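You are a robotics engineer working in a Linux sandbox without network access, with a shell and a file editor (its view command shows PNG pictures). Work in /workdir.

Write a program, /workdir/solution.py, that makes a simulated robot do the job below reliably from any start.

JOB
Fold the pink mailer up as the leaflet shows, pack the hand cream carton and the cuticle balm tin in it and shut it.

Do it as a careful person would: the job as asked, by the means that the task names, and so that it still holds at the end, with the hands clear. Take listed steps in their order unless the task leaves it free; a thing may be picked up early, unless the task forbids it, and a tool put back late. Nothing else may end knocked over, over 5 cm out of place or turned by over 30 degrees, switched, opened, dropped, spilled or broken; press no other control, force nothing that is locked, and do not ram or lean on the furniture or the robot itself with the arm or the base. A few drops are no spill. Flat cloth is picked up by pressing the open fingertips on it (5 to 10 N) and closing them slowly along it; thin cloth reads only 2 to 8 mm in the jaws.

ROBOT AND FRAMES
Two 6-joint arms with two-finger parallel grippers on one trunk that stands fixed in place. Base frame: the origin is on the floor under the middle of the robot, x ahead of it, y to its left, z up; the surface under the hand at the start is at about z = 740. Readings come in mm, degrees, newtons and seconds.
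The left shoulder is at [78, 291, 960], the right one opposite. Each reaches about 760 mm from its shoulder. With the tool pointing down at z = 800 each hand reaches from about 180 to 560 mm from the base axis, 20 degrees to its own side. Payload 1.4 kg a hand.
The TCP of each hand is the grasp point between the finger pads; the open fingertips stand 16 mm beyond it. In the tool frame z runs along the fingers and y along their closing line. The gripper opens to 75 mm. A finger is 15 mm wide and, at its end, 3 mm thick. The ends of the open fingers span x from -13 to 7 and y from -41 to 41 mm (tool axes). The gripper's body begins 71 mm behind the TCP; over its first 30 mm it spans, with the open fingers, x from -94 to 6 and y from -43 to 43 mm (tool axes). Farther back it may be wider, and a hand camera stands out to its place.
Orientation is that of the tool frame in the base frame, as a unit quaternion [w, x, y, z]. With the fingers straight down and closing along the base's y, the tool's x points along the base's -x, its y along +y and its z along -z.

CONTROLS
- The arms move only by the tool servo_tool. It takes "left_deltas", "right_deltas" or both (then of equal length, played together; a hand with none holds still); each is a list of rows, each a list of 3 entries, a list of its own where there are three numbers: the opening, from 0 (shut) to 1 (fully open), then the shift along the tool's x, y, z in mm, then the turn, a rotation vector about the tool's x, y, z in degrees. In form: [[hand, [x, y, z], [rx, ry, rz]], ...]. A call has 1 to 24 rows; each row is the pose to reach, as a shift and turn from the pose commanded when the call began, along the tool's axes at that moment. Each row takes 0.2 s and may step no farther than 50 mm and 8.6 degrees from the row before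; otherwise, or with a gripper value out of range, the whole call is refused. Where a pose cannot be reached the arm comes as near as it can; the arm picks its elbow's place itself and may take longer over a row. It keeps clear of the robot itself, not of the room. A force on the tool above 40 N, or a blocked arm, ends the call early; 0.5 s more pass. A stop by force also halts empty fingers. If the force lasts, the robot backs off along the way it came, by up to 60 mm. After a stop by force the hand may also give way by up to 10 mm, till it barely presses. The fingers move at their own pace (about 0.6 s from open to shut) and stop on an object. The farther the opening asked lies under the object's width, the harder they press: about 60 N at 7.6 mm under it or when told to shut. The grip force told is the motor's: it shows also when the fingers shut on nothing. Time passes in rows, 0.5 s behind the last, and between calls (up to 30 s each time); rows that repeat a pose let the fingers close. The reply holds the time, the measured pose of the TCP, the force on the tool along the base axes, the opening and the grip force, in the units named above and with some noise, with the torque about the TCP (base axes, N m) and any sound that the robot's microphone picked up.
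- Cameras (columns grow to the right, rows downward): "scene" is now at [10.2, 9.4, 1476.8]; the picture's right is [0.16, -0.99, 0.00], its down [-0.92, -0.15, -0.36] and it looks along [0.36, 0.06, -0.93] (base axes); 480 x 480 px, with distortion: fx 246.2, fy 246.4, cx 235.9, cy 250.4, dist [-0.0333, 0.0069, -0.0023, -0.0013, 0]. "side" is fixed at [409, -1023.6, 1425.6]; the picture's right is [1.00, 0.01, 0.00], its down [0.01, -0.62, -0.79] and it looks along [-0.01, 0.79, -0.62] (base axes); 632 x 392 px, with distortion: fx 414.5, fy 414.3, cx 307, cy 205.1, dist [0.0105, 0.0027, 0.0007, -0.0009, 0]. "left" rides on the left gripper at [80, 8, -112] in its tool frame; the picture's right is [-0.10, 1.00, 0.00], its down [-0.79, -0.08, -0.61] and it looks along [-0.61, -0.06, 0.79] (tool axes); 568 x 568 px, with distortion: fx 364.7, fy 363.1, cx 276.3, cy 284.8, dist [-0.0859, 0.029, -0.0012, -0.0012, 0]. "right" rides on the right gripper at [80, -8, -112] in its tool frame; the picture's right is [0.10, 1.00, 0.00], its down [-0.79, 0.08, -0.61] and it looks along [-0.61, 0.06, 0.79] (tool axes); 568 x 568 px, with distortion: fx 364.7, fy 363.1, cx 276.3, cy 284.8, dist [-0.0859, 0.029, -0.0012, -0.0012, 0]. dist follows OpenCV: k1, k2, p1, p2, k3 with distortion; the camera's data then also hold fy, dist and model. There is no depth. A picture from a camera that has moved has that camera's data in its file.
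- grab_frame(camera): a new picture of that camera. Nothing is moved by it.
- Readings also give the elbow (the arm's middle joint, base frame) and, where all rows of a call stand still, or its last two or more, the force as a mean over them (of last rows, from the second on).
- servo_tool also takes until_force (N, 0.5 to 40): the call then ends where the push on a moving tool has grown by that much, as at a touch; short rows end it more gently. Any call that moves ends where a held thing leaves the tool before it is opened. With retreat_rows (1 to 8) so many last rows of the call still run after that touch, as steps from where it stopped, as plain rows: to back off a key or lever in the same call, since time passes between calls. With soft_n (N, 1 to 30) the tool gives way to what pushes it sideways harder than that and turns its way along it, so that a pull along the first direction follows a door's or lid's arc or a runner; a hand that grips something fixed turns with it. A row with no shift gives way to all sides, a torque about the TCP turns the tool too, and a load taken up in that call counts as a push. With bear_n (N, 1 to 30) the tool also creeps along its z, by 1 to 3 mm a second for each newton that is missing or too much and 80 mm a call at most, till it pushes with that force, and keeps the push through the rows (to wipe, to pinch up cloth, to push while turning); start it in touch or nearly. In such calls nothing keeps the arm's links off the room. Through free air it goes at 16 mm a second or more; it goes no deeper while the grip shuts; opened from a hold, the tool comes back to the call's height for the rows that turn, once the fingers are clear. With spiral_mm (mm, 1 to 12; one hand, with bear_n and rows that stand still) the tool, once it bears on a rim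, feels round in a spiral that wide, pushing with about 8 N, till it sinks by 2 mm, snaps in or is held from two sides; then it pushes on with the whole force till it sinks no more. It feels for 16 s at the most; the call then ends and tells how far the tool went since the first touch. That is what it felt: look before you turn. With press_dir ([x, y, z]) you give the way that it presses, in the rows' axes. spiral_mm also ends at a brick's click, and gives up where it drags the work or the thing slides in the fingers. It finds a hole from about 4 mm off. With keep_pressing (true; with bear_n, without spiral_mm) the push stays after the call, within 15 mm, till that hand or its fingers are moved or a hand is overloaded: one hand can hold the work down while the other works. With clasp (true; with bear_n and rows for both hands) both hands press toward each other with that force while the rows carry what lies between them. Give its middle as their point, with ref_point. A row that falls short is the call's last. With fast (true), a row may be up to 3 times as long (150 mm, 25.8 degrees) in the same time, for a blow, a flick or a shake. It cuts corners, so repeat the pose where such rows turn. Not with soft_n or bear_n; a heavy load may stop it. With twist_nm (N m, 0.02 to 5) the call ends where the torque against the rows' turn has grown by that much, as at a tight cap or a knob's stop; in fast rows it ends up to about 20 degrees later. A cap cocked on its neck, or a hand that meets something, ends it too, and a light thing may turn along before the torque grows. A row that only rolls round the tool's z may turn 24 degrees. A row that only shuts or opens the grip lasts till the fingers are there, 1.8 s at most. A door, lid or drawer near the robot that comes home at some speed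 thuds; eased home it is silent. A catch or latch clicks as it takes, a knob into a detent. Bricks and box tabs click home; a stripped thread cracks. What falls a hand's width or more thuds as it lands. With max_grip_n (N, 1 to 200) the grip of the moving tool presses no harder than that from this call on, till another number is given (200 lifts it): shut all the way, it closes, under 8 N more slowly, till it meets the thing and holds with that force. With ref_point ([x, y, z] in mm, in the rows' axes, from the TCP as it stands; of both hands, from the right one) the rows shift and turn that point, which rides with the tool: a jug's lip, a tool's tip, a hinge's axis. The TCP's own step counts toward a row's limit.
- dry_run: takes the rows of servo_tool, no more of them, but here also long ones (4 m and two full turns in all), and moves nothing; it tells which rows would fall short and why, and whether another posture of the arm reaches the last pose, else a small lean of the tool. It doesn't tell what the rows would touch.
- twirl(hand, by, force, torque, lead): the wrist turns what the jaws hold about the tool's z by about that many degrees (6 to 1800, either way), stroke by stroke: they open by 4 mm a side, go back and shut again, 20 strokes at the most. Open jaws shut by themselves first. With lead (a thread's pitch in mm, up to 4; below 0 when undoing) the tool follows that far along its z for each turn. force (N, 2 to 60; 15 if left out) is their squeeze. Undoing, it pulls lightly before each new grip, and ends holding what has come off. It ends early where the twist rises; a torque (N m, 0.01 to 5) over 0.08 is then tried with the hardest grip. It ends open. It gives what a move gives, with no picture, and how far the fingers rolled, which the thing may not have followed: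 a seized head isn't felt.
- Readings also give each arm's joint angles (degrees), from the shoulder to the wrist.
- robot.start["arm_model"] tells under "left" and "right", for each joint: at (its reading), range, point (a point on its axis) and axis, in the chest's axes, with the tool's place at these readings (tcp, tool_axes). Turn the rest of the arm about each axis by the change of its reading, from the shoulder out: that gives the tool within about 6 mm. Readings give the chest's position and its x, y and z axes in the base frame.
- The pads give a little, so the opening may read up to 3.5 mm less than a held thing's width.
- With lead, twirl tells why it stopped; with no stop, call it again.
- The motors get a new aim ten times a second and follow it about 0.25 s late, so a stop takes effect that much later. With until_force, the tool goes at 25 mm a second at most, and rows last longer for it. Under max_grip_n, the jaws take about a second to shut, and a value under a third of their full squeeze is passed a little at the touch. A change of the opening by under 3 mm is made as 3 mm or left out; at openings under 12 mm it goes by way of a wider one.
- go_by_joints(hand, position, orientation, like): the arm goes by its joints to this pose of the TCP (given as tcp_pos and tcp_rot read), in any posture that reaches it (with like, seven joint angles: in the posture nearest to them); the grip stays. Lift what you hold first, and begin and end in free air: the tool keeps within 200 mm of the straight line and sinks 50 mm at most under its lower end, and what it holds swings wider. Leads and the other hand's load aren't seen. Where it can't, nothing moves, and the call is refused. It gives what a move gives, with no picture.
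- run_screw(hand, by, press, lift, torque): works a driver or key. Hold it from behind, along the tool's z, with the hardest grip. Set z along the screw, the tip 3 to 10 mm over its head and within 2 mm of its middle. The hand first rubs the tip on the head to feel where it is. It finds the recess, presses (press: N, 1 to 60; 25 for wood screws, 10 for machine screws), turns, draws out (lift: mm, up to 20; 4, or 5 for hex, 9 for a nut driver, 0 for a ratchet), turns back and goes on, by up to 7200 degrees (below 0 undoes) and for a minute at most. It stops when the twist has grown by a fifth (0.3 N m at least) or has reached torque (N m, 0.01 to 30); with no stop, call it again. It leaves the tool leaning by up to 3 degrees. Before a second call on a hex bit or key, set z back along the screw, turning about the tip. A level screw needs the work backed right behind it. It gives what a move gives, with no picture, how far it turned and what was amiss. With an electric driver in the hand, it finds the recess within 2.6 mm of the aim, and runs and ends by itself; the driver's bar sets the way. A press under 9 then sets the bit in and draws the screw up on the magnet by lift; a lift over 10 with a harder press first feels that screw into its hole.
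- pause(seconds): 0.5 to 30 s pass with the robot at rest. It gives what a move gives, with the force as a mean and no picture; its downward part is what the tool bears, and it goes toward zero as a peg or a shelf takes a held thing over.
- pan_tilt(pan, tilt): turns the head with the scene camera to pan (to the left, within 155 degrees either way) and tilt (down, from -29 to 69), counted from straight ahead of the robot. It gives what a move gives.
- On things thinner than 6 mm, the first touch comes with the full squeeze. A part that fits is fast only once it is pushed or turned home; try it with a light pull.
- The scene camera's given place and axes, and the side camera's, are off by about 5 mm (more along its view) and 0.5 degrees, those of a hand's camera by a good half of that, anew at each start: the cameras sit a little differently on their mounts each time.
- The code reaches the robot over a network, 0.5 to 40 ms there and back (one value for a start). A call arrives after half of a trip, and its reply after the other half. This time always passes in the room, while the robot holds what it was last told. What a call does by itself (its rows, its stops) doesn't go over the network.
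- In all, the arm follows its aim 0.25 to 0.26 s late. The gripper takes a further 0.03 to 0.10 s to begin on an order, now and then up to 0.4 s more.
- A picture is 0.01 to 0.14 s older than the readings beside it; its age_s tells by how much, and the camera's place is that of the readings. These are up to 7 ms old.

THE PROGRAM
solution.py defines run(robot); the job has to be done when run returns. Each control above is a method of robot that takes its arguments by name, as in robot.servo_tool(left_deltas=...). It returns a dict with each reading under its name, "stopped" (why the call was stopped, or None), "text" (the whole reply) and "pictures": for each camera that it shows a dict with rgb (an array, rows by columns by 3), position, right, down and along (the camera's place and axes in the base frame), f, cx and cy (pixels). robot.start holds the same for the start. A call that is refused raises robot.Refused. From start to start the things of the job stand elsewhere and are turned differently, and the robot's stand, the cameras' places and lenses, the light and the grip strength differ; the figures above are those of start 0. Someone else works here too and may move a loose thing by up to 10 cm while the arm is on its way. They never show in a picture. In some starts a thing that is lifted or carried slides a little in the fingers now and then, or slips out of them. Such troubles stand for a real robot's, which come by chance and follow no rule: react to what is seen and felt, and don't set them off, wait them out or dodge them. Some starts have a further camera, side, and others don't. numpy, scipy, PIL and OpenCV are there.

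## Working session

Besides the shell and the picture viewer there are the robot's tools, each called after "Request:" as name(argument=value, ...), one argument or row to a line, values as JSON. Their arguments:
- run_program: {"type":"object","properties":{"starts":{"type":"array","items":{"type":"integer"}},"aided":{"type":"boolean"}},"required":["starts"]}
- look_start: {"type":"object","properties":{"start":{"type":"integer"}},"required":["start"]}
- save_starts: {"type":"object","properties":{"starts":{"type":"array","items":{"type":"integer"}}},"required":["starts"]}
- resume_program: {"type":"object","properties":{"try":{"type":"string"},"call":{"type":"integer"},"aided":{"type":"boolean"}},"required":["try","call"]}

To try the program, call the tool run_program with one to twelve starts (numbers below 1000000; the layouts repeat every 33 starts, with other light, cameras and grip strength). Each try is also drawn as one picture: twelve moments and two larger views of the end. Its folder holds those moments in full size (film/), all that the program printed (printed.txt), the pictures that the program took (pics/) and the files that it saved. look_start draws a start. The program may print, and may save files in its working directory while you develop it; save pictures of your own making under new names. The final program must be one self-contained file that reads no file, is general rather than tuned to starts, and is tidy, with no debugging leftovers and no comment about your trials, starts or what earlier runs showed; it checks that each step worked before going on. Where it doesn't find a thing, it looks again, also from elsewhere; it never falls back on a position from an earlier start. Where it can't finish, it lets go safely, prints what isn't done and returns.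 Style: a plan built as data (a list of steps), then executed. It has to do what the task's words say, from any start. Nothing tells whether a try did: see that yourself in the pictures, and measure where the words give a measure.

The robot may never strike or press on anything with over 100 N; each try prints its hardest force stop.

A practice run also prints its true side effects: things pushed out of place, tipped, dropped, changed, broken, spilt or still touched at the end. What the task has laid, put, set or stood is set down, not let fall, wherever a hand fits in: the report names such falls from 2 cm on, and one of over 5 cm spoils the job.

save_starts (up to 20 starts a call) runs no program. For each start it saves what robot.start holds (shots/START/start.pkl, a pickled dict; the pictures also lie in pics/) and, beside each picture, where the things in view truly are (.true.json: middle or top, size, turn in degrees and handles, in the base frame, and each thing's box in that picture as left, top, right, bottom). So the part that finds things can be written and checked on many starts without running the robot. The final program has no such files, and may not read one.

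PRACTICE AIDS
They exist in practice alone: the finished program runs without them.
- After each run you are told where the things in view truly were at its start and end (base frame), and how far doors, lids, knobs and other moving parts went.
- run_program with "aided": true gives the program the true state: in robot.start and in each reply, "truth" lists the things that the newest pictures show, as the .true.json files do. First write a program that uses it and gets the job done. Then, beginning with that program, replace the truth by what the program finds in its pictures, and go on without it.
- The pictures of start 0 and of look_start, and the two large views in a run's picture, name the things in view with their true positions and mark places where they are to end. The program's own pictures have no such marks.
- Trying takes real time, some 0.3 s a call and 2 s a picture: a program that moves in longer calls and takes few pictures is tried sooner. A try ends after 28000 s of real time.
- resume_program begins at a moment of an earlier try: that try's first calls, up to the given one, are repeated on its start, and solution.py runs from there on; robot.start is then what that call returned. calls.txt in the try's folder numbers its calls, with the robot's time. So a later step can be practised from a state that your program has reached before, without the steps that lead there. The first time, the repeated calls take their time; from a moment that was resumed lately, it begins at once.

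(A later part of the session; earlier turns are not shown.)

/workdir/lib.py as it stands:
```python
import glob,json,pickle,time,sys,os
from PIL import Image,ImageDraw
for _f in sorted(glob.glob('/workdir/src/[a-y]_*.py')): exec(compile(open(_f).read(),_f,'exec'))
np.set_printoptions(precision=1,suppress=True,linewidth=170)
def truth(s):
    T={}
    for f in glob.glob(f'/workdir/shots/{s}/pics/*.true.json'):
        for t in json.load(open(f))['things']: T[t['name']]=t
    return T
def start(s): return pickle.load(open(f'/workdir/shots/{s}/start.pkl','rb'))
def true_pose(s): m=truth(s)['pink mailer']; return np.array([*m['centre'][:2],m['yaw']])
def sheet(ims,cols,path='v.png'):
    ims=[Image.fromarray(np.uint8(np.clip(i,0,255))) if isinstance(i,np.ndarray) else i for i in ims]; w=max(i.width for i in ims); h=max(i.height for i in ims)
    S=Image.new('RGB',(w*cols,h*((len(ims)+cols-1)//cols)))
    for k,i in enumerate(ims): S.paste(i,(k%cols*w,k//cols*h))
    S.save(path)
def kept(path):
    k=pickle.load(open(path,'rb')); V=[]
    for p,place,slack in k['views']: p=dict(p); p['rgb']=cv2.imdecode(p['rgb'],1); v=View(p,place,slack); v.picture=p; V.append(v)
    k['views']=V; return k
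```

```bash
cd /workdir && wc -l src/* && ls
```

```text
   110 src/a_geometry.py
   156 src/b_arms.py
   187 src/c_motion.py
   104 src/d_mailer.py
   230 src/e_vision.py
    66 src/f_things.py
   179 src/g_eyes.py
   207 src/h_blank.py
   234 src/i_tray.py
   245 src/j_pack.py
   145 src/k_lid.py
    96 src/y_plan.py
   134 src/z_dev.py
  2093 total
dev
dev_phys
e1.py
e2.py
ed.py
fake.py
fake_all.txt
fk.py
go.sh
lg.sh
lib.py
mk.sh
mont.py
ov.py
ov0.png
ov1.png
ov2.png
p.py
pics
runs
shots
solution.py
src
start0
t1.py
t2.py
t3.py
t4.py
t5.py
t6.py
t7.py
tr.sh
trl.sh
v.png
v2.png
```

```bash
cd /workdir && cat fake.py && cat fk.py | head -120
```

```text
# python3 fake.py START [first-step substring] : kinematic run of the whole plan
exec(open('/workdir/lib.py').read()); exec(open('/workdir/fk.py').read())
def fake_run(s,quiet=False,upto=None,edge=None):
    r=Fake(s); job=Job(r); T=truth(s); job.state=np.r_[true_pose(s),np.zeros(16)]
    pic=start(s)['pictures']['scene']; job.bench=b=Bench(View(pic,read_camera(pic),SCENE_SLACK),job.state); job.depth=edge or max(390,b.edge+100); job.lead='left' if 80<job.state[2]%360<260 else 'right'
    P=map_points(); Y=T['pink mailer']['centre'][1]; b.room_map=np.float32(np.clip(np.minimum(P[...,0]-b.edge,620-abs(P[...,1])),0,None))
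    b.gap_map[:int(560/4)]=np.maximum(b.gap_map[:int(560/4)],20); b.gap_map[:,int(800/4):]=np.maximum(b.gap_map[:,int(800/4):],20)
    job.things={t.name:np.r_[T[t.name]['centre'][:2],T[t.name]['yaw']] for t in (CARTON,TIN)}; job.park()
    job.interpret=job.refine=job.view=lambda *a:None; globals()['seek_thing']=lambda *a:None; globals()['search_thing']=lambda v,b,t,p,*a:(np.r_[job.box.point(t.u,2,0)[:2],p[2]+90] if len(a)>1 else p,1)
    op=job.bot.opening; job.bot.opening=lambda h:30; seen=[job.state.copy()]; r.state=lambda:seen[0] if not quiet else None
    r.moving=lambda:[i for n in job.moved for i in carried_by(n)] if 'look' not in r.tag else (); job.interpret=lambda v:job.moved.clear(); job.seen=job.state
    def pull(job,thing): p=job.things[thing.name]; pull0(job,thing); job.things[thing.name]=p; p[0]+=28; p[2]+=38*np.sign(wrap(-2*p[2]))
    globals()['turn_carton']=pull; done=[]
    def att(job,step):
        r.tag=step.name; t=r.t; job.tries[step.name]+=1; done.append(step.name.split()[0]+step.name.split()[2][0]); seen[0]=job.state.copy()
        try: step.action(job,*step.argument); seen[0]=job.state.copy(); r.tag+=' (look)'; job.look()
        except Trouble as e: print(s,'TROUBLE',step.name,e,traceback.extract_tb(e.__traceback__)[1].lineno); job.bot.restart()
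        if not quiet: print(f'{step.name} {r.t-t:.0f}s',job.state[:3])
        r.report('#' if quiet else '')
    globals()['attempt']=att
    try:
        for st in PLAN[1:upto]: achieve(job,st)
    except Trouble as e: print(s,e)
    print(s,*done,round(r.t),r.n)
import traceback; pull0=turn_carton; Arm.give=lambda s,q,p:np.zeros(6)
if __name__=='__main__': fake_run(int(sys.argv[1]),'q' in sys.argv,int(sys.argv[-1]) if len(sys.argv)>2 and sys.argv[-1]!='q' else None)
# kinematic stand-in robot + clearance report.  exec after lib.py
def parts(A,q,w):
    p,Q,P,X=A.true_chain(q)[:4]; t=p+Q@[0,0,16]; L={}; fin=[];bar=[]; line=np.linspace
    for s in (1,-1):
        for z in (25,35,45,55,62): fin+=list(line([6,s*(w/2+3+.36*z),-z],[-10-.73*z,s*(w/2+3+.25*z),-z],9))
        bar+=list(line([6,s*(w/2+25),-67],[-94,s*(w/2+25),-67],10))+list(line([-94,s*(w/2+25),-67],[-94,s*w/2,-67],3))
    rail=[v for z in (-87,-105) for y in (-43,43) for v in line([6,y,z],[-94,y,z],10)]+[v for z in (-87,-105) for x in (6,-94) for v in line([x,-43,z],[x,43,z],9)]
    for n,pts,r in (('finger',fin,0),('bar',bar,2),('rail',rail,0),('cyl',[[-44,0,-z] for z in (130,160,190)],32),('cam',[[80,0,-128]],20),('stalk',line([0,0,-128],[60,0,-128],5),6)): L[n]=(t+np.array(pts,float)@Q.T,r)
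    L['housing']=(P[4]-np.outer([10,35],X[4]),32); L['forearm']=(line(P[3],P[2],8),38); return L
class Fake:
    class Refused(Exception): pass
    def __init__(s,k):
        s.start=st=start(k); s.K={h:Arm(st,h) for h in HANDS}; s.r=dict(st); s.r.update(text='t:',stopped=None); s.t=0; s.n=0; s.found={}; s.state=lambda:None; s.tag=''; s.moving=lambda:()
        s.q={h:np.array(st[h+'_joint angles'])[JOINTS] for h in HANDS}; s.c={h:read_pose(st,h) for h in HANDS}; s.w={h:75 for h in HANDS}; s.low=999
    def out(s):
        s.n+=1
        for h in HANDS:
            p,Q=s.c[h]; j=np.zeros(7); j[JOINTS]=s.q[h]; s.r.update({h+'_tcp_pos':list(p),h+'_tcp_rot':list(np.roll(Rotation.from_matrix(Q).as_quat(),1)),h+'_joint angles':list(j),h+'_gripper_width':s.w[h],'t':s.t})
        return dict(s.r)
    def note(s,*k,d=0):
        k=(s.tag,)+k; x=s.state(); at=[] if x is None else [frame_at(x).local(p+Q@TIP).round().astype(int).tolist() for h,(p,Q) in s.c.items() if k[1] in('##',h[0])]
        s.found[k]=min(s.found.get(k,(999,)),(d,str(at).replace(' ','')[1:-1]))
    def check(s,moved):
        d=length(np.subtract(*[p+Q@[-44,0,-144] for p,Q in s.c.values()]))
        if d<152: s.note('##','wrists',d=d)
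        P={h:parts(s.K[h],s.q[h],s.w[h]) for h in HANDS}
        for a,(p,r) in P['left'].items():
            for b,(p2,r2) in P['right'].items():
                d=np.linalg.norm(p[:,None]-p2,axis=2).min()-r-r2
                if d<(40 if 'forearm' in (a,b) else 10): s.note('##',a+'/'+b,d=d)
        x=s.state()
        for h in moved:
            p,Q=s.c[h]; s.low=min(s.low,(p+Q@TIP)[2]-TABLE)
            if not clear_of_plate(p+Q@TIP,Q): s.note('##',h[0]+' plate')
            for part,(pts,r) in P[h].items():
                if pts[:,2].min()-r<742: s.note(h[0],part+'/table',d=pts[:,2].min()-r-740)
                for name,f in (panel_frames(x).items() if x is not None else []):
                    if list(PANELS).index(name) in s.moving(): continue
                    l=f.local(pts); poly=np.float32(PANELS[name].outline)
                    for a in l[np.abs(l[:,2]-1.5)<r+8]:
                        d=np.hypot(max(0,-cv2.pointPolygonTest(poly,(float(a[0]),float(a[1])),True)),a[2]-1.5)-r-1.5
                        if d<(0 if part=='finger' else 4): s.note(h[0],part+'/'+''.join(w[0] for w in name.split()).upper() if ' ' in name else part+'/'+name,d=d)
    def servo_tool(s,**k):
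        s.r.pop('pictures',None)
        c0=dict(s.c); hs=[h for h in HANDS if h+'_deltas' in k]; n=len(k[hs[0]+'_deltas']); assert n<=24; s.t+=.2*n+.5
        for i in range(n):
            for h in hs:
                g,d,r=k[h+'_deltas'][i]; p,Q=c0[h]; new=(p+Q@d,Q@from_rotvec(np.radians(r)))
                if length(new[0]-s.c[h][0])>50 or angle_between(s.c[h][1],new[1])>8.6: s.note('##','step')
                s.c[h]=new; s.q[h]=s.K[h].inverse(*new,s.q[h])[0]; s.w[h]=g*75
            s.check(hs)
        return s.out()
    def pause(s,seconds): s.t+=seconds; return s.out()
    def __getattr__(s,n): return lambda **k:s.out()
    def report(s,only=''):
        for c in dict.fromkeys(k[:2] for k in s.found):
            if only in c[1]: print('  ~~',*c,*[f'{k[2]} {d[0]:.0f}{d[1]}' for k,d in s.found.items() if k[:2]==c])
        s.found={}
```

```bash
cd /workdir && cat src/h_blank.py src/i_tray.py
```

```text
# ================================================================================================== the flat blank

DRAG_SPOTS = mirrored([(116, -88), (116, 88), (125, 0), (190, 0), (106, 183)]) + [(0, 255)]


def press(point, tool, force):
    """Waypoints that set the shut fingertips gently on a point and bear down on it."""
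    return [Way(point + 27 * UP, tool, 0), Way(point + 6 * UP, rows=2), Way(point, rows=2), Way(push=-force * UP)]


def let_up(bot, hand, by):
    tip, tool = bot.aim[hand]
    return [Way(push=NO_PUSH), Way(tip - tool[:, 2] * by)]


def rise(bot, hand, by):
    """Waypoints that stop pushing where the fingertips have got to, and lift them."""
    tip = np.r_[bot.tip(hand)[0][:2], bot.aim[hand][0][2]]
    return [Way(tip, push=NO_PUSH), Way(tip + by * UP)]


def across(tool, towards):
    """The fingers' closing line, in the sense that points along `towards`."""
    return tool[:, 1] * np.sign(tool[:, 1] @ towards)


class Crease(Frame):
    """Axes under a crease: along it towards the robot, out into its flap, and up."""

    def __init__(self, box, at, out):
        out = box.vector(*out, 0)
        along = np.cross(out, UP)
        super().__init__(box.point(*at, 0), np.c_[-np.sign(along[0]) * along, out, UP])

    def leaning(self, lean, back):
        """The tool, leaning out over the flap and back towards the robot."""
        return tool_axes(-self.vector(sin(back), sin(lean) * cos(back), cos(lean) * cos(back)), self.axes[:, 0])

    def ray(self, angle):
        return self.vector(0, cos(angle), sin(angle))

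    def under(self, angle, radius, push=0, tool=None):
        """The fingertips against the flap's outer face when it stands at that angle."""
        inward = self.ray(angle + 90)
        return Way(self.point(0, 0, CARD / 2) + radius * self.ray(angle) - 4 * inward, tool, 0, push * inward)


def sideways_pose(job):
    """The blank before the robot with its front wall towards the lead hand, as the long walls are folded."""
    k = SIDE[job.lead]
    return np.array([job.depth, -k * 65, job.state[2] + wrap(90 - 90 * k - job.state[2])])


def off_pose(job, goal):
    error = goal - job.state[:3]
    return max(abs(error[0]) / 22, abs(error[1]) / 35, abs(error[2]) / 7)


def drag_path(now, goal, turning):
    """Frames of the blank as its middle goes straight to its goal, and a little beyond as the fingertips slip."""
    first, last = frame_at(now).point(*MIDDLE), frame_at(goal).point(*MIDDLE)
    turns = [turn(UP, now[2] + (goal[2] - now[2]) * t * turning) for t in np.linspace(0, 1.15, 21)]
    return [Frame(middle - axes @ MIDDLE, axes) for middle, axes in zip(np.linspace(first, first + 1.15 * (last - first), 21), turns)]


def plan_drag(job, goal):
    """The spots for the two fingertips that take the blank farthest along its path, and that part of the path."""
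    arms, outline = job.bot.arm, np.c_[RIM[::4, :2], np.zeros(len(RIM[::4]))]
    for turning in (1, .5, 0):
        path = drag_path(job.state[:3], goal, turning)
        gaps = [job.bench.gap(frame.origin + outline @ frame.axes.T).min() for frame in path]
        if min(gaps) >= min(gaps[0] - 3, 15) or length(path[0].point(*MIDDLE) - path[-1].point(*MIDDLE)) < 25:
            break
    tracks = {spot: np.array([frame.point(*spot, CARD) for frame in path]) for spot in DRAG_SPOTS}
    usable, wrists, plans = {}, {}, []
    for (spot, track), hand in product(tracks.items(), HANDS):
        tools = np.array([arms[hand].radial(p) for p in track])
        usable[spot, hand] = (job.bench.room(track) > 15) & [230 < arms[hand].reach(p) < 570 and p[0] > 235
                                                             and clear_of_plate(p, tool, 8) for p, tool in zip(track, tools)]
        wrists[spot, hand] = track + tools @ WRIST
    for left, right in product(DRAG_SPOTS, repeat=2):
        fine = (usable[left, 'left'] & usable[right, 'right'] & (tracks[left][:, 1] - tracks[right][:, 1] > 120)
                & (np.linalg.norm(wrists[left, 'left'] - wrists[right, 'right'], axis=1) > 175))
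        count = int(np.cumprod(fine).sum())
        if count > 2 and length(np.subtract(left, right)) > 200:
            strain = max(abs(arms[hand].reach(p) - 350) for hand, spot in zip(HANDS, (left, right))
                         for p in tracks[spot][:count])
            plans.append((count - strain / 150, left, right, count))
    if not plans:
        raise Trouble('the hands cannot take the blank along')
    _, left, right, count = max(plans)
    return {'left': tracks[left][:count], 'right': tracks[right][:count]}, path[count - 1]


def drag_blank(job, force=7):
    """Slide and turn the blank under two fingertips."""
    bot = job.bot
    tracks, end = plan_drag(job, sideways_pose(job))
    bot.move({hand: [bot.via(hand, track[0] + 70 * UP, bot.arm[hand].radial(track[0]))] for hand, track in tracks.items()})
    job.refine(min(HANDS, key=lambda hand: bot.arm[hand].reach(tracks[hand][0])))
    paths = {hand: press(track[0], bot.arm[hand].radial(track[0]), force) for hand, track in tracks.items()}
    for hand, track in tracks.items():
        track = track[np.linspace(0, len(track) - 1, 2 + len(track) // 3).round().astype(int)]
        pushes = [force * (.6 * step / (length(step) + 2) - UP) for step in np.diff(track, axis=0)]
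        paths[hand] += [Way(push=pushes[0])] + [Way(p, bot.arm[hand].radial(p), push=push)
                                                for p, push in zip(track[1:], pushes)]
    bot.move(paths, step=15)
    moved = np.r_[end.origin[:2] - job.state[:2], wrap(bearing(end.axes[:, 0]) - job.state[2])]
    job.state[:3] += moved / 1.15
    bot.move({hand: rise(bot, hand, 50) for hand in HANDS})


def lift_flap(job, hand, name, at, span, back=0, again=41):
    """Raise a flat flap: one finger stands behind its crease, the other grips its edge, and the hand rolls.
    A flap that is already a little raised is rolled by `again` and held, with the jaws kept from shutting on it."""
    bot, out = job.bot, PANELS[name].outward
    crease = Crease(job.box, at, out)
    tool = crease.leaning(2, back)
    bot.move({hand: [bot.via(hand, crease.point(0, 30, 120), tool, 75), Way(crease.point(0, 30, 50), tool)]})
    job.refine(hand)
    crease = Crease(job.box, at, out)

    def way(behind, z, angle, gap, width, push=None, rows=1):
        tool = crease.leaning(-angle, max(back, (angle - 8) * .3))
        return Way(crease.point(0, -behind, z) + across(tool, crease.ray(0)) * gap / 2, tool, width, push, rows)

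    def rolled(angle, width, push=None, rows=1):
        return way(7, 3, angle, span + 7 * cos(angle), width, push, rows)

    wide = min(75, span + 12.5)
    bot.move({hand: [way(9, 7, -2, wide, wide)]})
    bot.settle(hand)
    bot.move({hand: [way(9, 2, -2, wide, wide), Way(push=-14 * UP)]})
    first = job.angle(name)
    roll, grip, rest = (again, span - 6, 8) if first > 7 else (41, 0, 0)
    job.expect({name: first + 15})
    bot.move({hand: [way(8, 2, -2, span + 8, grip, rows=3), way(7, 2, -2, span + 7, grip, -20 * UP, 2),
                     rolled(10, grip), rolled(.6 * roll, grip), rolled(roll, grip)] + [Way()] * rest}, step=18, grip=18)
    bot.move({hand: [rolled(roll, 75, rows=3), Way(push=NO_PUSH), way(-3, 50, roll / 2, span + 7, 75),
                     Way(crease.point(0, 50, 120), crease.leaning(2, max(back, 8)))]})


def lift_front(job):
    lift_flap(job, job.lead, 'front', (-35 * SIDE[job.lead], -WALL), 62.5)


def lift_tuck(job):
    lift_flap(job, OTHER[job.lead], 'tuck', (-20 * SIDE[job.lead], TUCK), 56)


def raise_back(job, top=76):
    """Pinch the tuck flap and swing the lid up by it, pulling it straight so that only the back wall's crease gives."""
    bot, lead, hand = job.bot, job.lead, OTHER[job.lead]
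    first, flap = job.angle('back'), job.angle('tuck')
    back = Crease(job.box, (0, WALL), (0, 1))
    tool = back.leaning(-42, 8)

    def pinch(angle, tuck, width, force=0, out=0, rows=1):
        frame = panel_frames(changed(job.state, {'back': angle, 'lid': job.angle('lid') + 8 * force, 'tuck': tuck}))['tuck']
        tip = frame.point(-25 * SIDE[lead], TUCK + 36, CARD / 2 + max(0, width / 2 - 9)) + out * back.ray(angle)
        return Way(tip, back.leaning(90 - max(36, angle + tuck), 20), width,
                   force * (2 * back.ray(angle) + 1.5 * back.ray(angle + 90)), rows)

    start = pinch(first, flap, 38, out=50)
    bot.move({lead: [bot.via(lead, back.point(0, -75, 100), tool)], hand: [bot.via(hand, start.tip + 70 * UP, start.tool)]})
    job.refine(lead)
    back = Crease(job.box, (0, WALL), (0, 1))
    bot.move({lead: press(back.point(10, -35, CARD), tool, 14), hand: [pinch(first, flap, 38, out=45)]})
    bot.settle(hand)
    bot.move({hand: [pinch(first, flap, 38, rows=4), pinch(first, max(flap, 34), 0, rows=5)]}, grip=25)
    job.expect({'back': 42})
    bot.move({hand: [pinch(angle, 30 - angle / 5, 0, 1) for angle in np.linspace(first + 6, top, 8)]}, step=25)
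    bot.wait(7)
    bot.move({hand: [pinch(angle, 30 - angle / 5, 0, .3) for angle in np.linspace(top, 48, 3)]
              + [pinch(44, 25, 36, rows=3), pinch(44, 25, 36, out=45)]}, step=25)
    bot.move({lead: let_up(bot, lead, 70)})


def fold_walls(job, over=144):
    """Fold the front and the back wall well past upright and hold them there, as the card springs back."""
    bot, lead, other = job.bot, job.lead, OTHER[job.lead]
    front = Crease(job.box, (0, -WALL), (0, -1))
    tool, high = front.leaning(-10, 10), np.vstack(panel_corners(job.state))[:, 2].max() - TABLE + 40
    bot.move({lead: [bot.via(lead, front.point(0, 150, 120), front.leaning(35, 5))],
              other: [bot.via(other, front.point(25, -270, high), tool), bot.via(other, front.point(0, -85, high), tool)]})
    job.refine(lead)
    front, back = Crease(job.box, (0, -WALL), (0, -1)), Crease(job.box, (0, WALL), (0, 1))
    first = job.angle('front') - 10
    start = front.under(first, 48, tool=front.leaning(52, 5))
    bot.move({lead: [start._replace(tip=start.tip + 45 * front.ray(0))], other: press(front.point(-5, -80, CARD), tool, 12)})
    bot.settle(lead)
    job.expect({'front': 83})
    bot.move({lead: [start] + [front.under(a, 48 - max(0, a - 90) / 9, 3 + a / 60, front.leaning(50 + a / 8, 5))
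                               for a in np.linspace(first + 15, over, 7)] + [Way(push=-10 * UP)]}, step=20)
    first = job.angle('back') - 12
    start = back.under(first, 46, tool=back.leaning(58, 3))
    bot.move({other: let_up(bot, other, 40) + [bot.via(other, front.point(0, -85, high), tool),
                                               bot.via(other, back.point(0, 190, high), back.leaning(30, 3)),
                                               Way(back.point(0, 190, 60), start.tool), Way(back.point(0, 110, 30))]})
    job.expect({'back': 80})
    bot.move({other: [start] + [back.under(a, 46, 2 + a / 30, back.leaning(58 - max(0, a - 60) / 6, 5))
                                for a in np.linspace(first + 15, over, 6)] + [back.under(over, 46, 10)]}, step=20)
    bot.wait(9)
    bot.move({hand: [crease.under(a, 46) for a in np.linspace(130, 62, 4)] + [Way(crease.point(0, 110, 70))]
              for hand, crease in ((lead, front), (other, back))}, step=20)


# ======================================================================================================== the tray

# How the tool leans out to the side, and swings towards the front, as an ear or a wing goes round: angle, lean, swing.
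EAR_LEAN = {'front': [(0, 40, 55), (50, 45, 40), (100, 55, 20), (160, 55, 15)],
            'back': [(0, 58, 0), (50, 55, 10), (100, 45, 35), (160, 35, 60)]}
WING_LEAN = [(0, 50, 14), (50, 50, 18), (100, 48, 32), (160, 46, 48)]


def facing_pose(job):
    """The box before the robot with its front wall towards it."""
    return np.array([job.depth + 30, 0, job.state[2] + wrap(270 - job.state[2])])


def plan_carry(job, goal):
    """The hand, and its poses on the front wall, that take the box farthest towards the goal."""
    now, wall, plans = job.state[:3], job.angle('front'), []
    for hand, k, u in product(HANDS, (1, -1), (-45, 45)):
        arm, q, ways = job.bot.arm[hand], None, []
        for t in np.linspace(0, 1, 13):
            box = frame_at(now + (goal - now) * t)
            tip, tool = box.point(u, -WALL - 44 * cos(wall), 2 + 44 * sin(wall)), box.tool([0, cos(wall), -sin(wall)], [k, 0, 0])
            q = arm.solve(tip, tool, q)
            if q is None or abs(q[5]) > 110 or q[3] > 84 or arm.outward(tip) @ box.vector(0, 1, 0) < -.2:
                break
            ways.append(Way(tip, tool))
        plans.append((len(ways) - (abs(q[5]) / 200 if len(ways) == 13 else 0), hand, ways))
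    _, hand, ways = max(plans, key=lambda plan: plan[0])
    if len(ways) < 2:
        raise Trouble('no hand can take the front wall along')
    return hand, ways


def carry_box(job):
    """Slide and turn the box by its front wall."""
    bot, goal = job.bot, facing_pose(job)
    hand, ways = plan_carry(job, goal)
    job.park([OTHER[hand]])
    tip, tool = ways[0][:2]
    bot.move({hand: [bot.via(hand, tip - 100 * tool[:, 2] - job.box.vector(0, 40, 0), tool, 45),
                     bot.via(hand, tip - 60 * tool[:, 2], tool), Way(tip - 30 * tool[:, 2], tool), ways[0],
                     Way(width=0, rows=4)]}, grip=25)
    job.state[:3] += (goal - job.state[:3]) * (len(ways) - 1) / 12
    bot.move({hand: ways[1:]}, step=15)
    tip, tool = ways[-1][:2]
    bot.move({hand: [Way(width=45, rows=2), Way(tip - 45 * tool[:, 2]),
                     bot.via(hand, tip - 100 * tool[:, 2] - job.box.vector(0, 40, 0), tool)]})


def lift_side(job, hand):
    lift_flap(job, hand, f'{hand} inner', (SIDE[hand] * RIDGE, -5), 60, back=24, again=34)


def slanting(box, k, lean, swing):
    """The tool leaning out to side k, swung towards the front."""
    return box.tool([-k * sin(lean) * cos(swing), sin(lean) * sin(swing), -cos(lean)], [-k * sin(swing), -cos(swing), 0])


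def hold_floor(job, hand):
    """Pin the box down by its floor, leaning away from the other hand and from the lid."""
    bot, k, tool = job.bot, SIDE[hand], job.box.tool([-.58 * SIDE[hand], .6, -1], [0, -1, 0])
    bot.move({hand: [bot.via(hand, job.box.point(k * 35, -45, 110), tool)]})
    job.refine(hand)
    bot.move({hand: [Way(job.box.point(k * 12, -25, 80), tool, 0, rows=3), Way(job.box.point(-k * 6, -4, 50)),
                     Way(job.box.point(-k * 9, 0, 28), rows=2)]})
    bot.settle(hand)
    bot.move({hand: press(job.box.point(-k * 9, 0, CARD + 2), tool, 12)[1:]})


def let_go(job, hand):
    box, k = job.box, SIDE[hand]
    job.bot.move({hand: rise(job.bot, hand, 35) + [Way(box.point(k * 12, -25, 80)), Way(box.point(k * 60, -70, 130))]})


class Swing:
    """An ear or a wing as it turns about a point of its crease."""

    def __init__(self, job, hand, name, at, leans):
        panel = panel_frames(job.state)[PANELS[name].parent]
        self.arm, self.box, self.k, self.leans = job.bot.arm[hand], job.box, SIDE[hand], np.transpose(leans)
        self.hinge, self.out, self.inside = panel.point(*at, CARD / 2), panel.vector(self.k, 0, 0), panel.vector(0, 0, 1)

    def ray(self, angle):
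        return self.out * cos(angle) + self.inside * sin(angle)

    def behind(self, angle, radius, push=0, up=0):
        """The shut fingertips behind the flap when it stands at that angle."""
        tip = self.hinge + radius * self.ray(angle) - 5 * self.ray(angle + 90) + up * UP
        tip[2] = max(tip[2], TABLE + 14.5)
        lean, swing = (np.interp(angle, self.leans[0], column) for column in self.leans[1:])
        return Way(tip, self.arm.eased(tip, slanting(self.box, self.k, lean, swing)), 0, push * self.ray(angle + 90))

    def round(self, radius, over):
        return [self.behind(angle, radius, 1.25 + angle / 85) for angle in np.linspace(25, over, 7)]

    def back(self, radius, over):
        return [self.behind(angle, radius) for angle in np.linspace(over - 25, 80, 3)] + [self.behind(55, radius + 12)]


def fold_ears(job, hand):
    """Fold one side's ears in, well past square, and hold them there."""
    bot, k = job.bot, SIDE[hand]
    hold_floor(job, OTHER[hand])
    for wall, v, over in (('front', -WALL - 17, 133), ('back', WALL + 17, 138)):
        name = f'{hand} {wall} ear'
        if job.angle(name) < EAR_IN:
            ear = Swing(job, hand, name, (k * 90, v), EAR_LEAN[wall])
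            bot.move({hand: [ear.behind(-10, 90, up=90)._replace(free=True), ear.behind(-15, 80), ear.behind(-15, 42)]})
            job.expect({name: 88, wall: 68})
            bot.move({hand: [ear.behind(0, 38, 1)] + ear.round(38, over)}, step=20)
            bot.wait(8)
            bot.move({hand: ear.back(38, over) + [ear.behind(35, 70, up=60)]}, step=20)
    bot.move({hand: [job.lookout(hand)]})
    let_go(job, OTHER[hand])


def nudge_walls(job, hand):
    """Push the front and the back wall upright again, as folding the ears has leaned them out."""
    bot, k = job.bot, SIDE[hand]
    hold_floor(job, OTHER[hand])
    box = job.box
    job.expect({'front': 84, 'back': 82})
    bot.move({hand: [bot.via(hand, box.point(k * 150, -110, 110), box.tool([-k * .55, .36, -1], [0, -1, 0]), 0),
                     Way(box.point(k * 65, -115, 60)), Way(box.point(k * 65, -100, 48)),
                     Way(box.point(k * 65, -72, 50), push=box.vector(0, 2, 0), rows=4), Way(rows=2),
                     Way(box.point(k * 65, -95, 50), push=NO_PUSH), Way(box.point(k * 170, -100, 110)),
                     Way(box.point(k * 190, 30, 70), slanting(box, k, 66, 6)),
                     Way(box.point(k * 170, 105, 50)), Way(box.point(k * 75, 105, 38)),
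                     Way(box.point(k * 75, 64, 38), push=box.vector(0, -2, 0), rows=5), Way(rows=2),
                     Way(box.point(k * 75, 85, 38), push=NO_PUSH), Way(box.point(k * 170, 85, 50)),
                     Way(box.point(k * 220, 0, 90)), job.lookout(hand)]}, step=25)
    let_go(job, OTHER[hand])


def inner_bend(job, hand):
    """The angle between a side's outer and inner wall, which two creases share."""
    return job.angle(f'{hand} top') + job.angle(f'{hand} inner')


def raise_side(job, hand, top=91):
    """Pinch the inner wall and swing the outer wall up by it, against the ears."""
    bot, k, outer, inner = job.bot, SIDE[hand], f'{hand} outer', f'{hand} inner'
    hold_floor(job, OTHER[hand])
    side, first, bend = Crease(job.box, (k * SIDE_WALL, 0), (k, 0)), job.angle(outer), inner_bend(job, hand)

    def pinch(angle, bend, width, force=0, out=0, rows=1):
        slope = angle + bend
        tip = (side.point(18, 0, CARD / 2) + 70 * side.ray(angle) + (38 + out) * side.ray(slope)
               + max(0, width / 2 - 9) * (slope < 50) * side.ray(slope + 90))
        return Way(tip, side.leaning(90 - max(36, slope), 28), width,
                   force * (1.5 * side.ray(angle) + 2 * side.ray(angle + 90)), rows)

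    start = pinch(first, bend, 38, out=50)
    bot.move({hand: [bot.via(hand, start.tip + 60 * UP, start.tool, 38), start]})
    bot.settle(hand)
    bot.move({hand: [pinch(first, bend, 38, rows=4), pinch(first, max(bend, 34 - first), 0, rows=5)]}, grip=25)
    job.expect({outer: 55, inner: 25})
    bot.move({hand: [pinch(first + (top - first) * t, bend + (5 - bend) * t ** .7, 0, 1) for t in np.linspace(0, 1, 9)[1:]]},
             step=25)
    bot.wait(7)
    bot.move({hand: [pinch(angle, 15, 0, .3) for angle in (80, 65)] + [pinch(57, 22, 36, rows=3), pinch(57, 22, 36, out=45),
                                                                       job.lookout(hand)]}, step=25)
    let_go(job, OTHER[hand])


def roll_side(job, hand):
    """Roll an inner wall over the ears and down, and press it till its tabs click into the floor."""
    bot, clicks = job.bot, job.bot.clicks
    try:
        if job.angle(f'{hand} outer') + inner_bend(job, hand) < 215:
            side = roll_over(job, hand)
        else:
            side = straddle(job, hand)
        seat_tabs(bot, hand, side, clicks)
    finally:
        if bot.clicks > clicks:
            job.fix({f'{hand} top': 86, f'{hand} inner': 94, f'{hand} front ear': 90, f'{hand} back ear': 90})
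    bot.move({hand: [Way(push=NO_PUSH), Way(width=45, rows=3), Way(side.point(40, 0, 100)), job.lookout(hand)]})


def side_locked(job, hand):
    return f'{hand} inner' in job.fixed and job.angle(f'{hand} outer') > 80


def straddle(job, hand):
    """Bring the fingers down on both sides of a double wall that is rolled over but has not clicked."""
    bot, k = job.bot, SIDE[hand]
    side = Crease(job.box, (k * SIDE_WALL, 36), (k, 0))
    bot.move({hand: [bot.via(hand, side.point(40, 0, 110), side.leaning(0, 52), 65)]})
    job.refine(hand)
    side = Crease(job.box, (k * SIDE_WALL, 36), (k, 0))
    job.expect({f'{hand} outer': 90, f'{hand} top': 84, f'{hand} inner': 96})
    bot.move({hand: [Way(side.point(10, -14, 75), side.leaning(0, 52)), Way(side.point(0, -14, 27))]}, step=15)
    bot.move({hand: [Way(side.point(0, -7, 25), width=18, rows=5)]}, grip=20)
    return side


def roll_over(job, hand):
    """Push an inner wall over and down with one finger, till the fingers straddle the double wall."""
    bot, k = job.bot, SIDE[hand]
    hold_floor(job, OTHER[hand])
    side, first = Crease(job.box, (k * SIDE_WALL, 36), (k, 0)), job.angle(f'{hand} outer')
    slope, upright = first + inner_bend(job, hand), 92 + max(inner_bend(job, hand) + 5, 48)

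    def way(outer, inner, push, off=4):
        """The inner fingertip on the inner wall, with the two walls at these angles to the table."""
        tool, inward = side.leaning(np.interp(inner, [90, 135, 172, 250], [30, 20, 8, 1]), 51), side.ray(inner + 90)
        tip = side.point(0, 0, CARD / 2) + 66 * side.ray(outer) + 46 * side.ray(inner) - off * inward
        width = 62 if inner < 180 else 7 - 50 * cos(inner)
        return Way(tip + across(tool, side.ray(0)) * width / 2, tool, width, push * inward)

    start = way(first, slope, 0, 55)
    bot.move({hand: [bot.via(hand, start.tip + 40 * UP, start.tool, 62), start, way(first, slope, 0, 25)._replace(rows=2)]})
    bot.settle(hand)
    job.expect({f'{hand} outer': 90, f'{hand} top': 84, f'{hand} inner': 96})
    bot.move({hand: [way(first + (92 - first) * t, slope + (upright - slope) * t, 1 + 2 * t) for t in (0, .3, .6, 1)]
              + [way(92, inner, 3) for inner in (155, 172, 190, 208) if inner > upright + 5]}, step=15)
    bot.move({hand: [way(92, inner, 2)._replace(rows=2) for inner in (225, 240)]
              + [Way(side.point(0, -7, 25), width=18, push=NO_PUSH, rows=4)]}, grip=20)
    let_go(job, OTHER[hand])
    return side


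def seat_tabs(bot, hand, side, clicks):
    """Bear on the double wall's ridge with the palm, and squeeze it by turns till the tabs click home."""
    tool = side.leaning(0, 52)
    palm = np.r_[-25 * UP, np.cross(tool @ [.006, 0, -.087], -25 * UP)]
    bot.move({hand: [Way(side.point(0, -6, 21), tool, rows=3)]})
    for width in [18] + 7 * [0, 13]:
        with suppress(Trouble):
            bot.move({hand: [Way(side.point(0, -5, 18), tool, width, palm), Way(rows=6)]}, grip=25)
        if bot.clicks > clicks + 1:
            break
```

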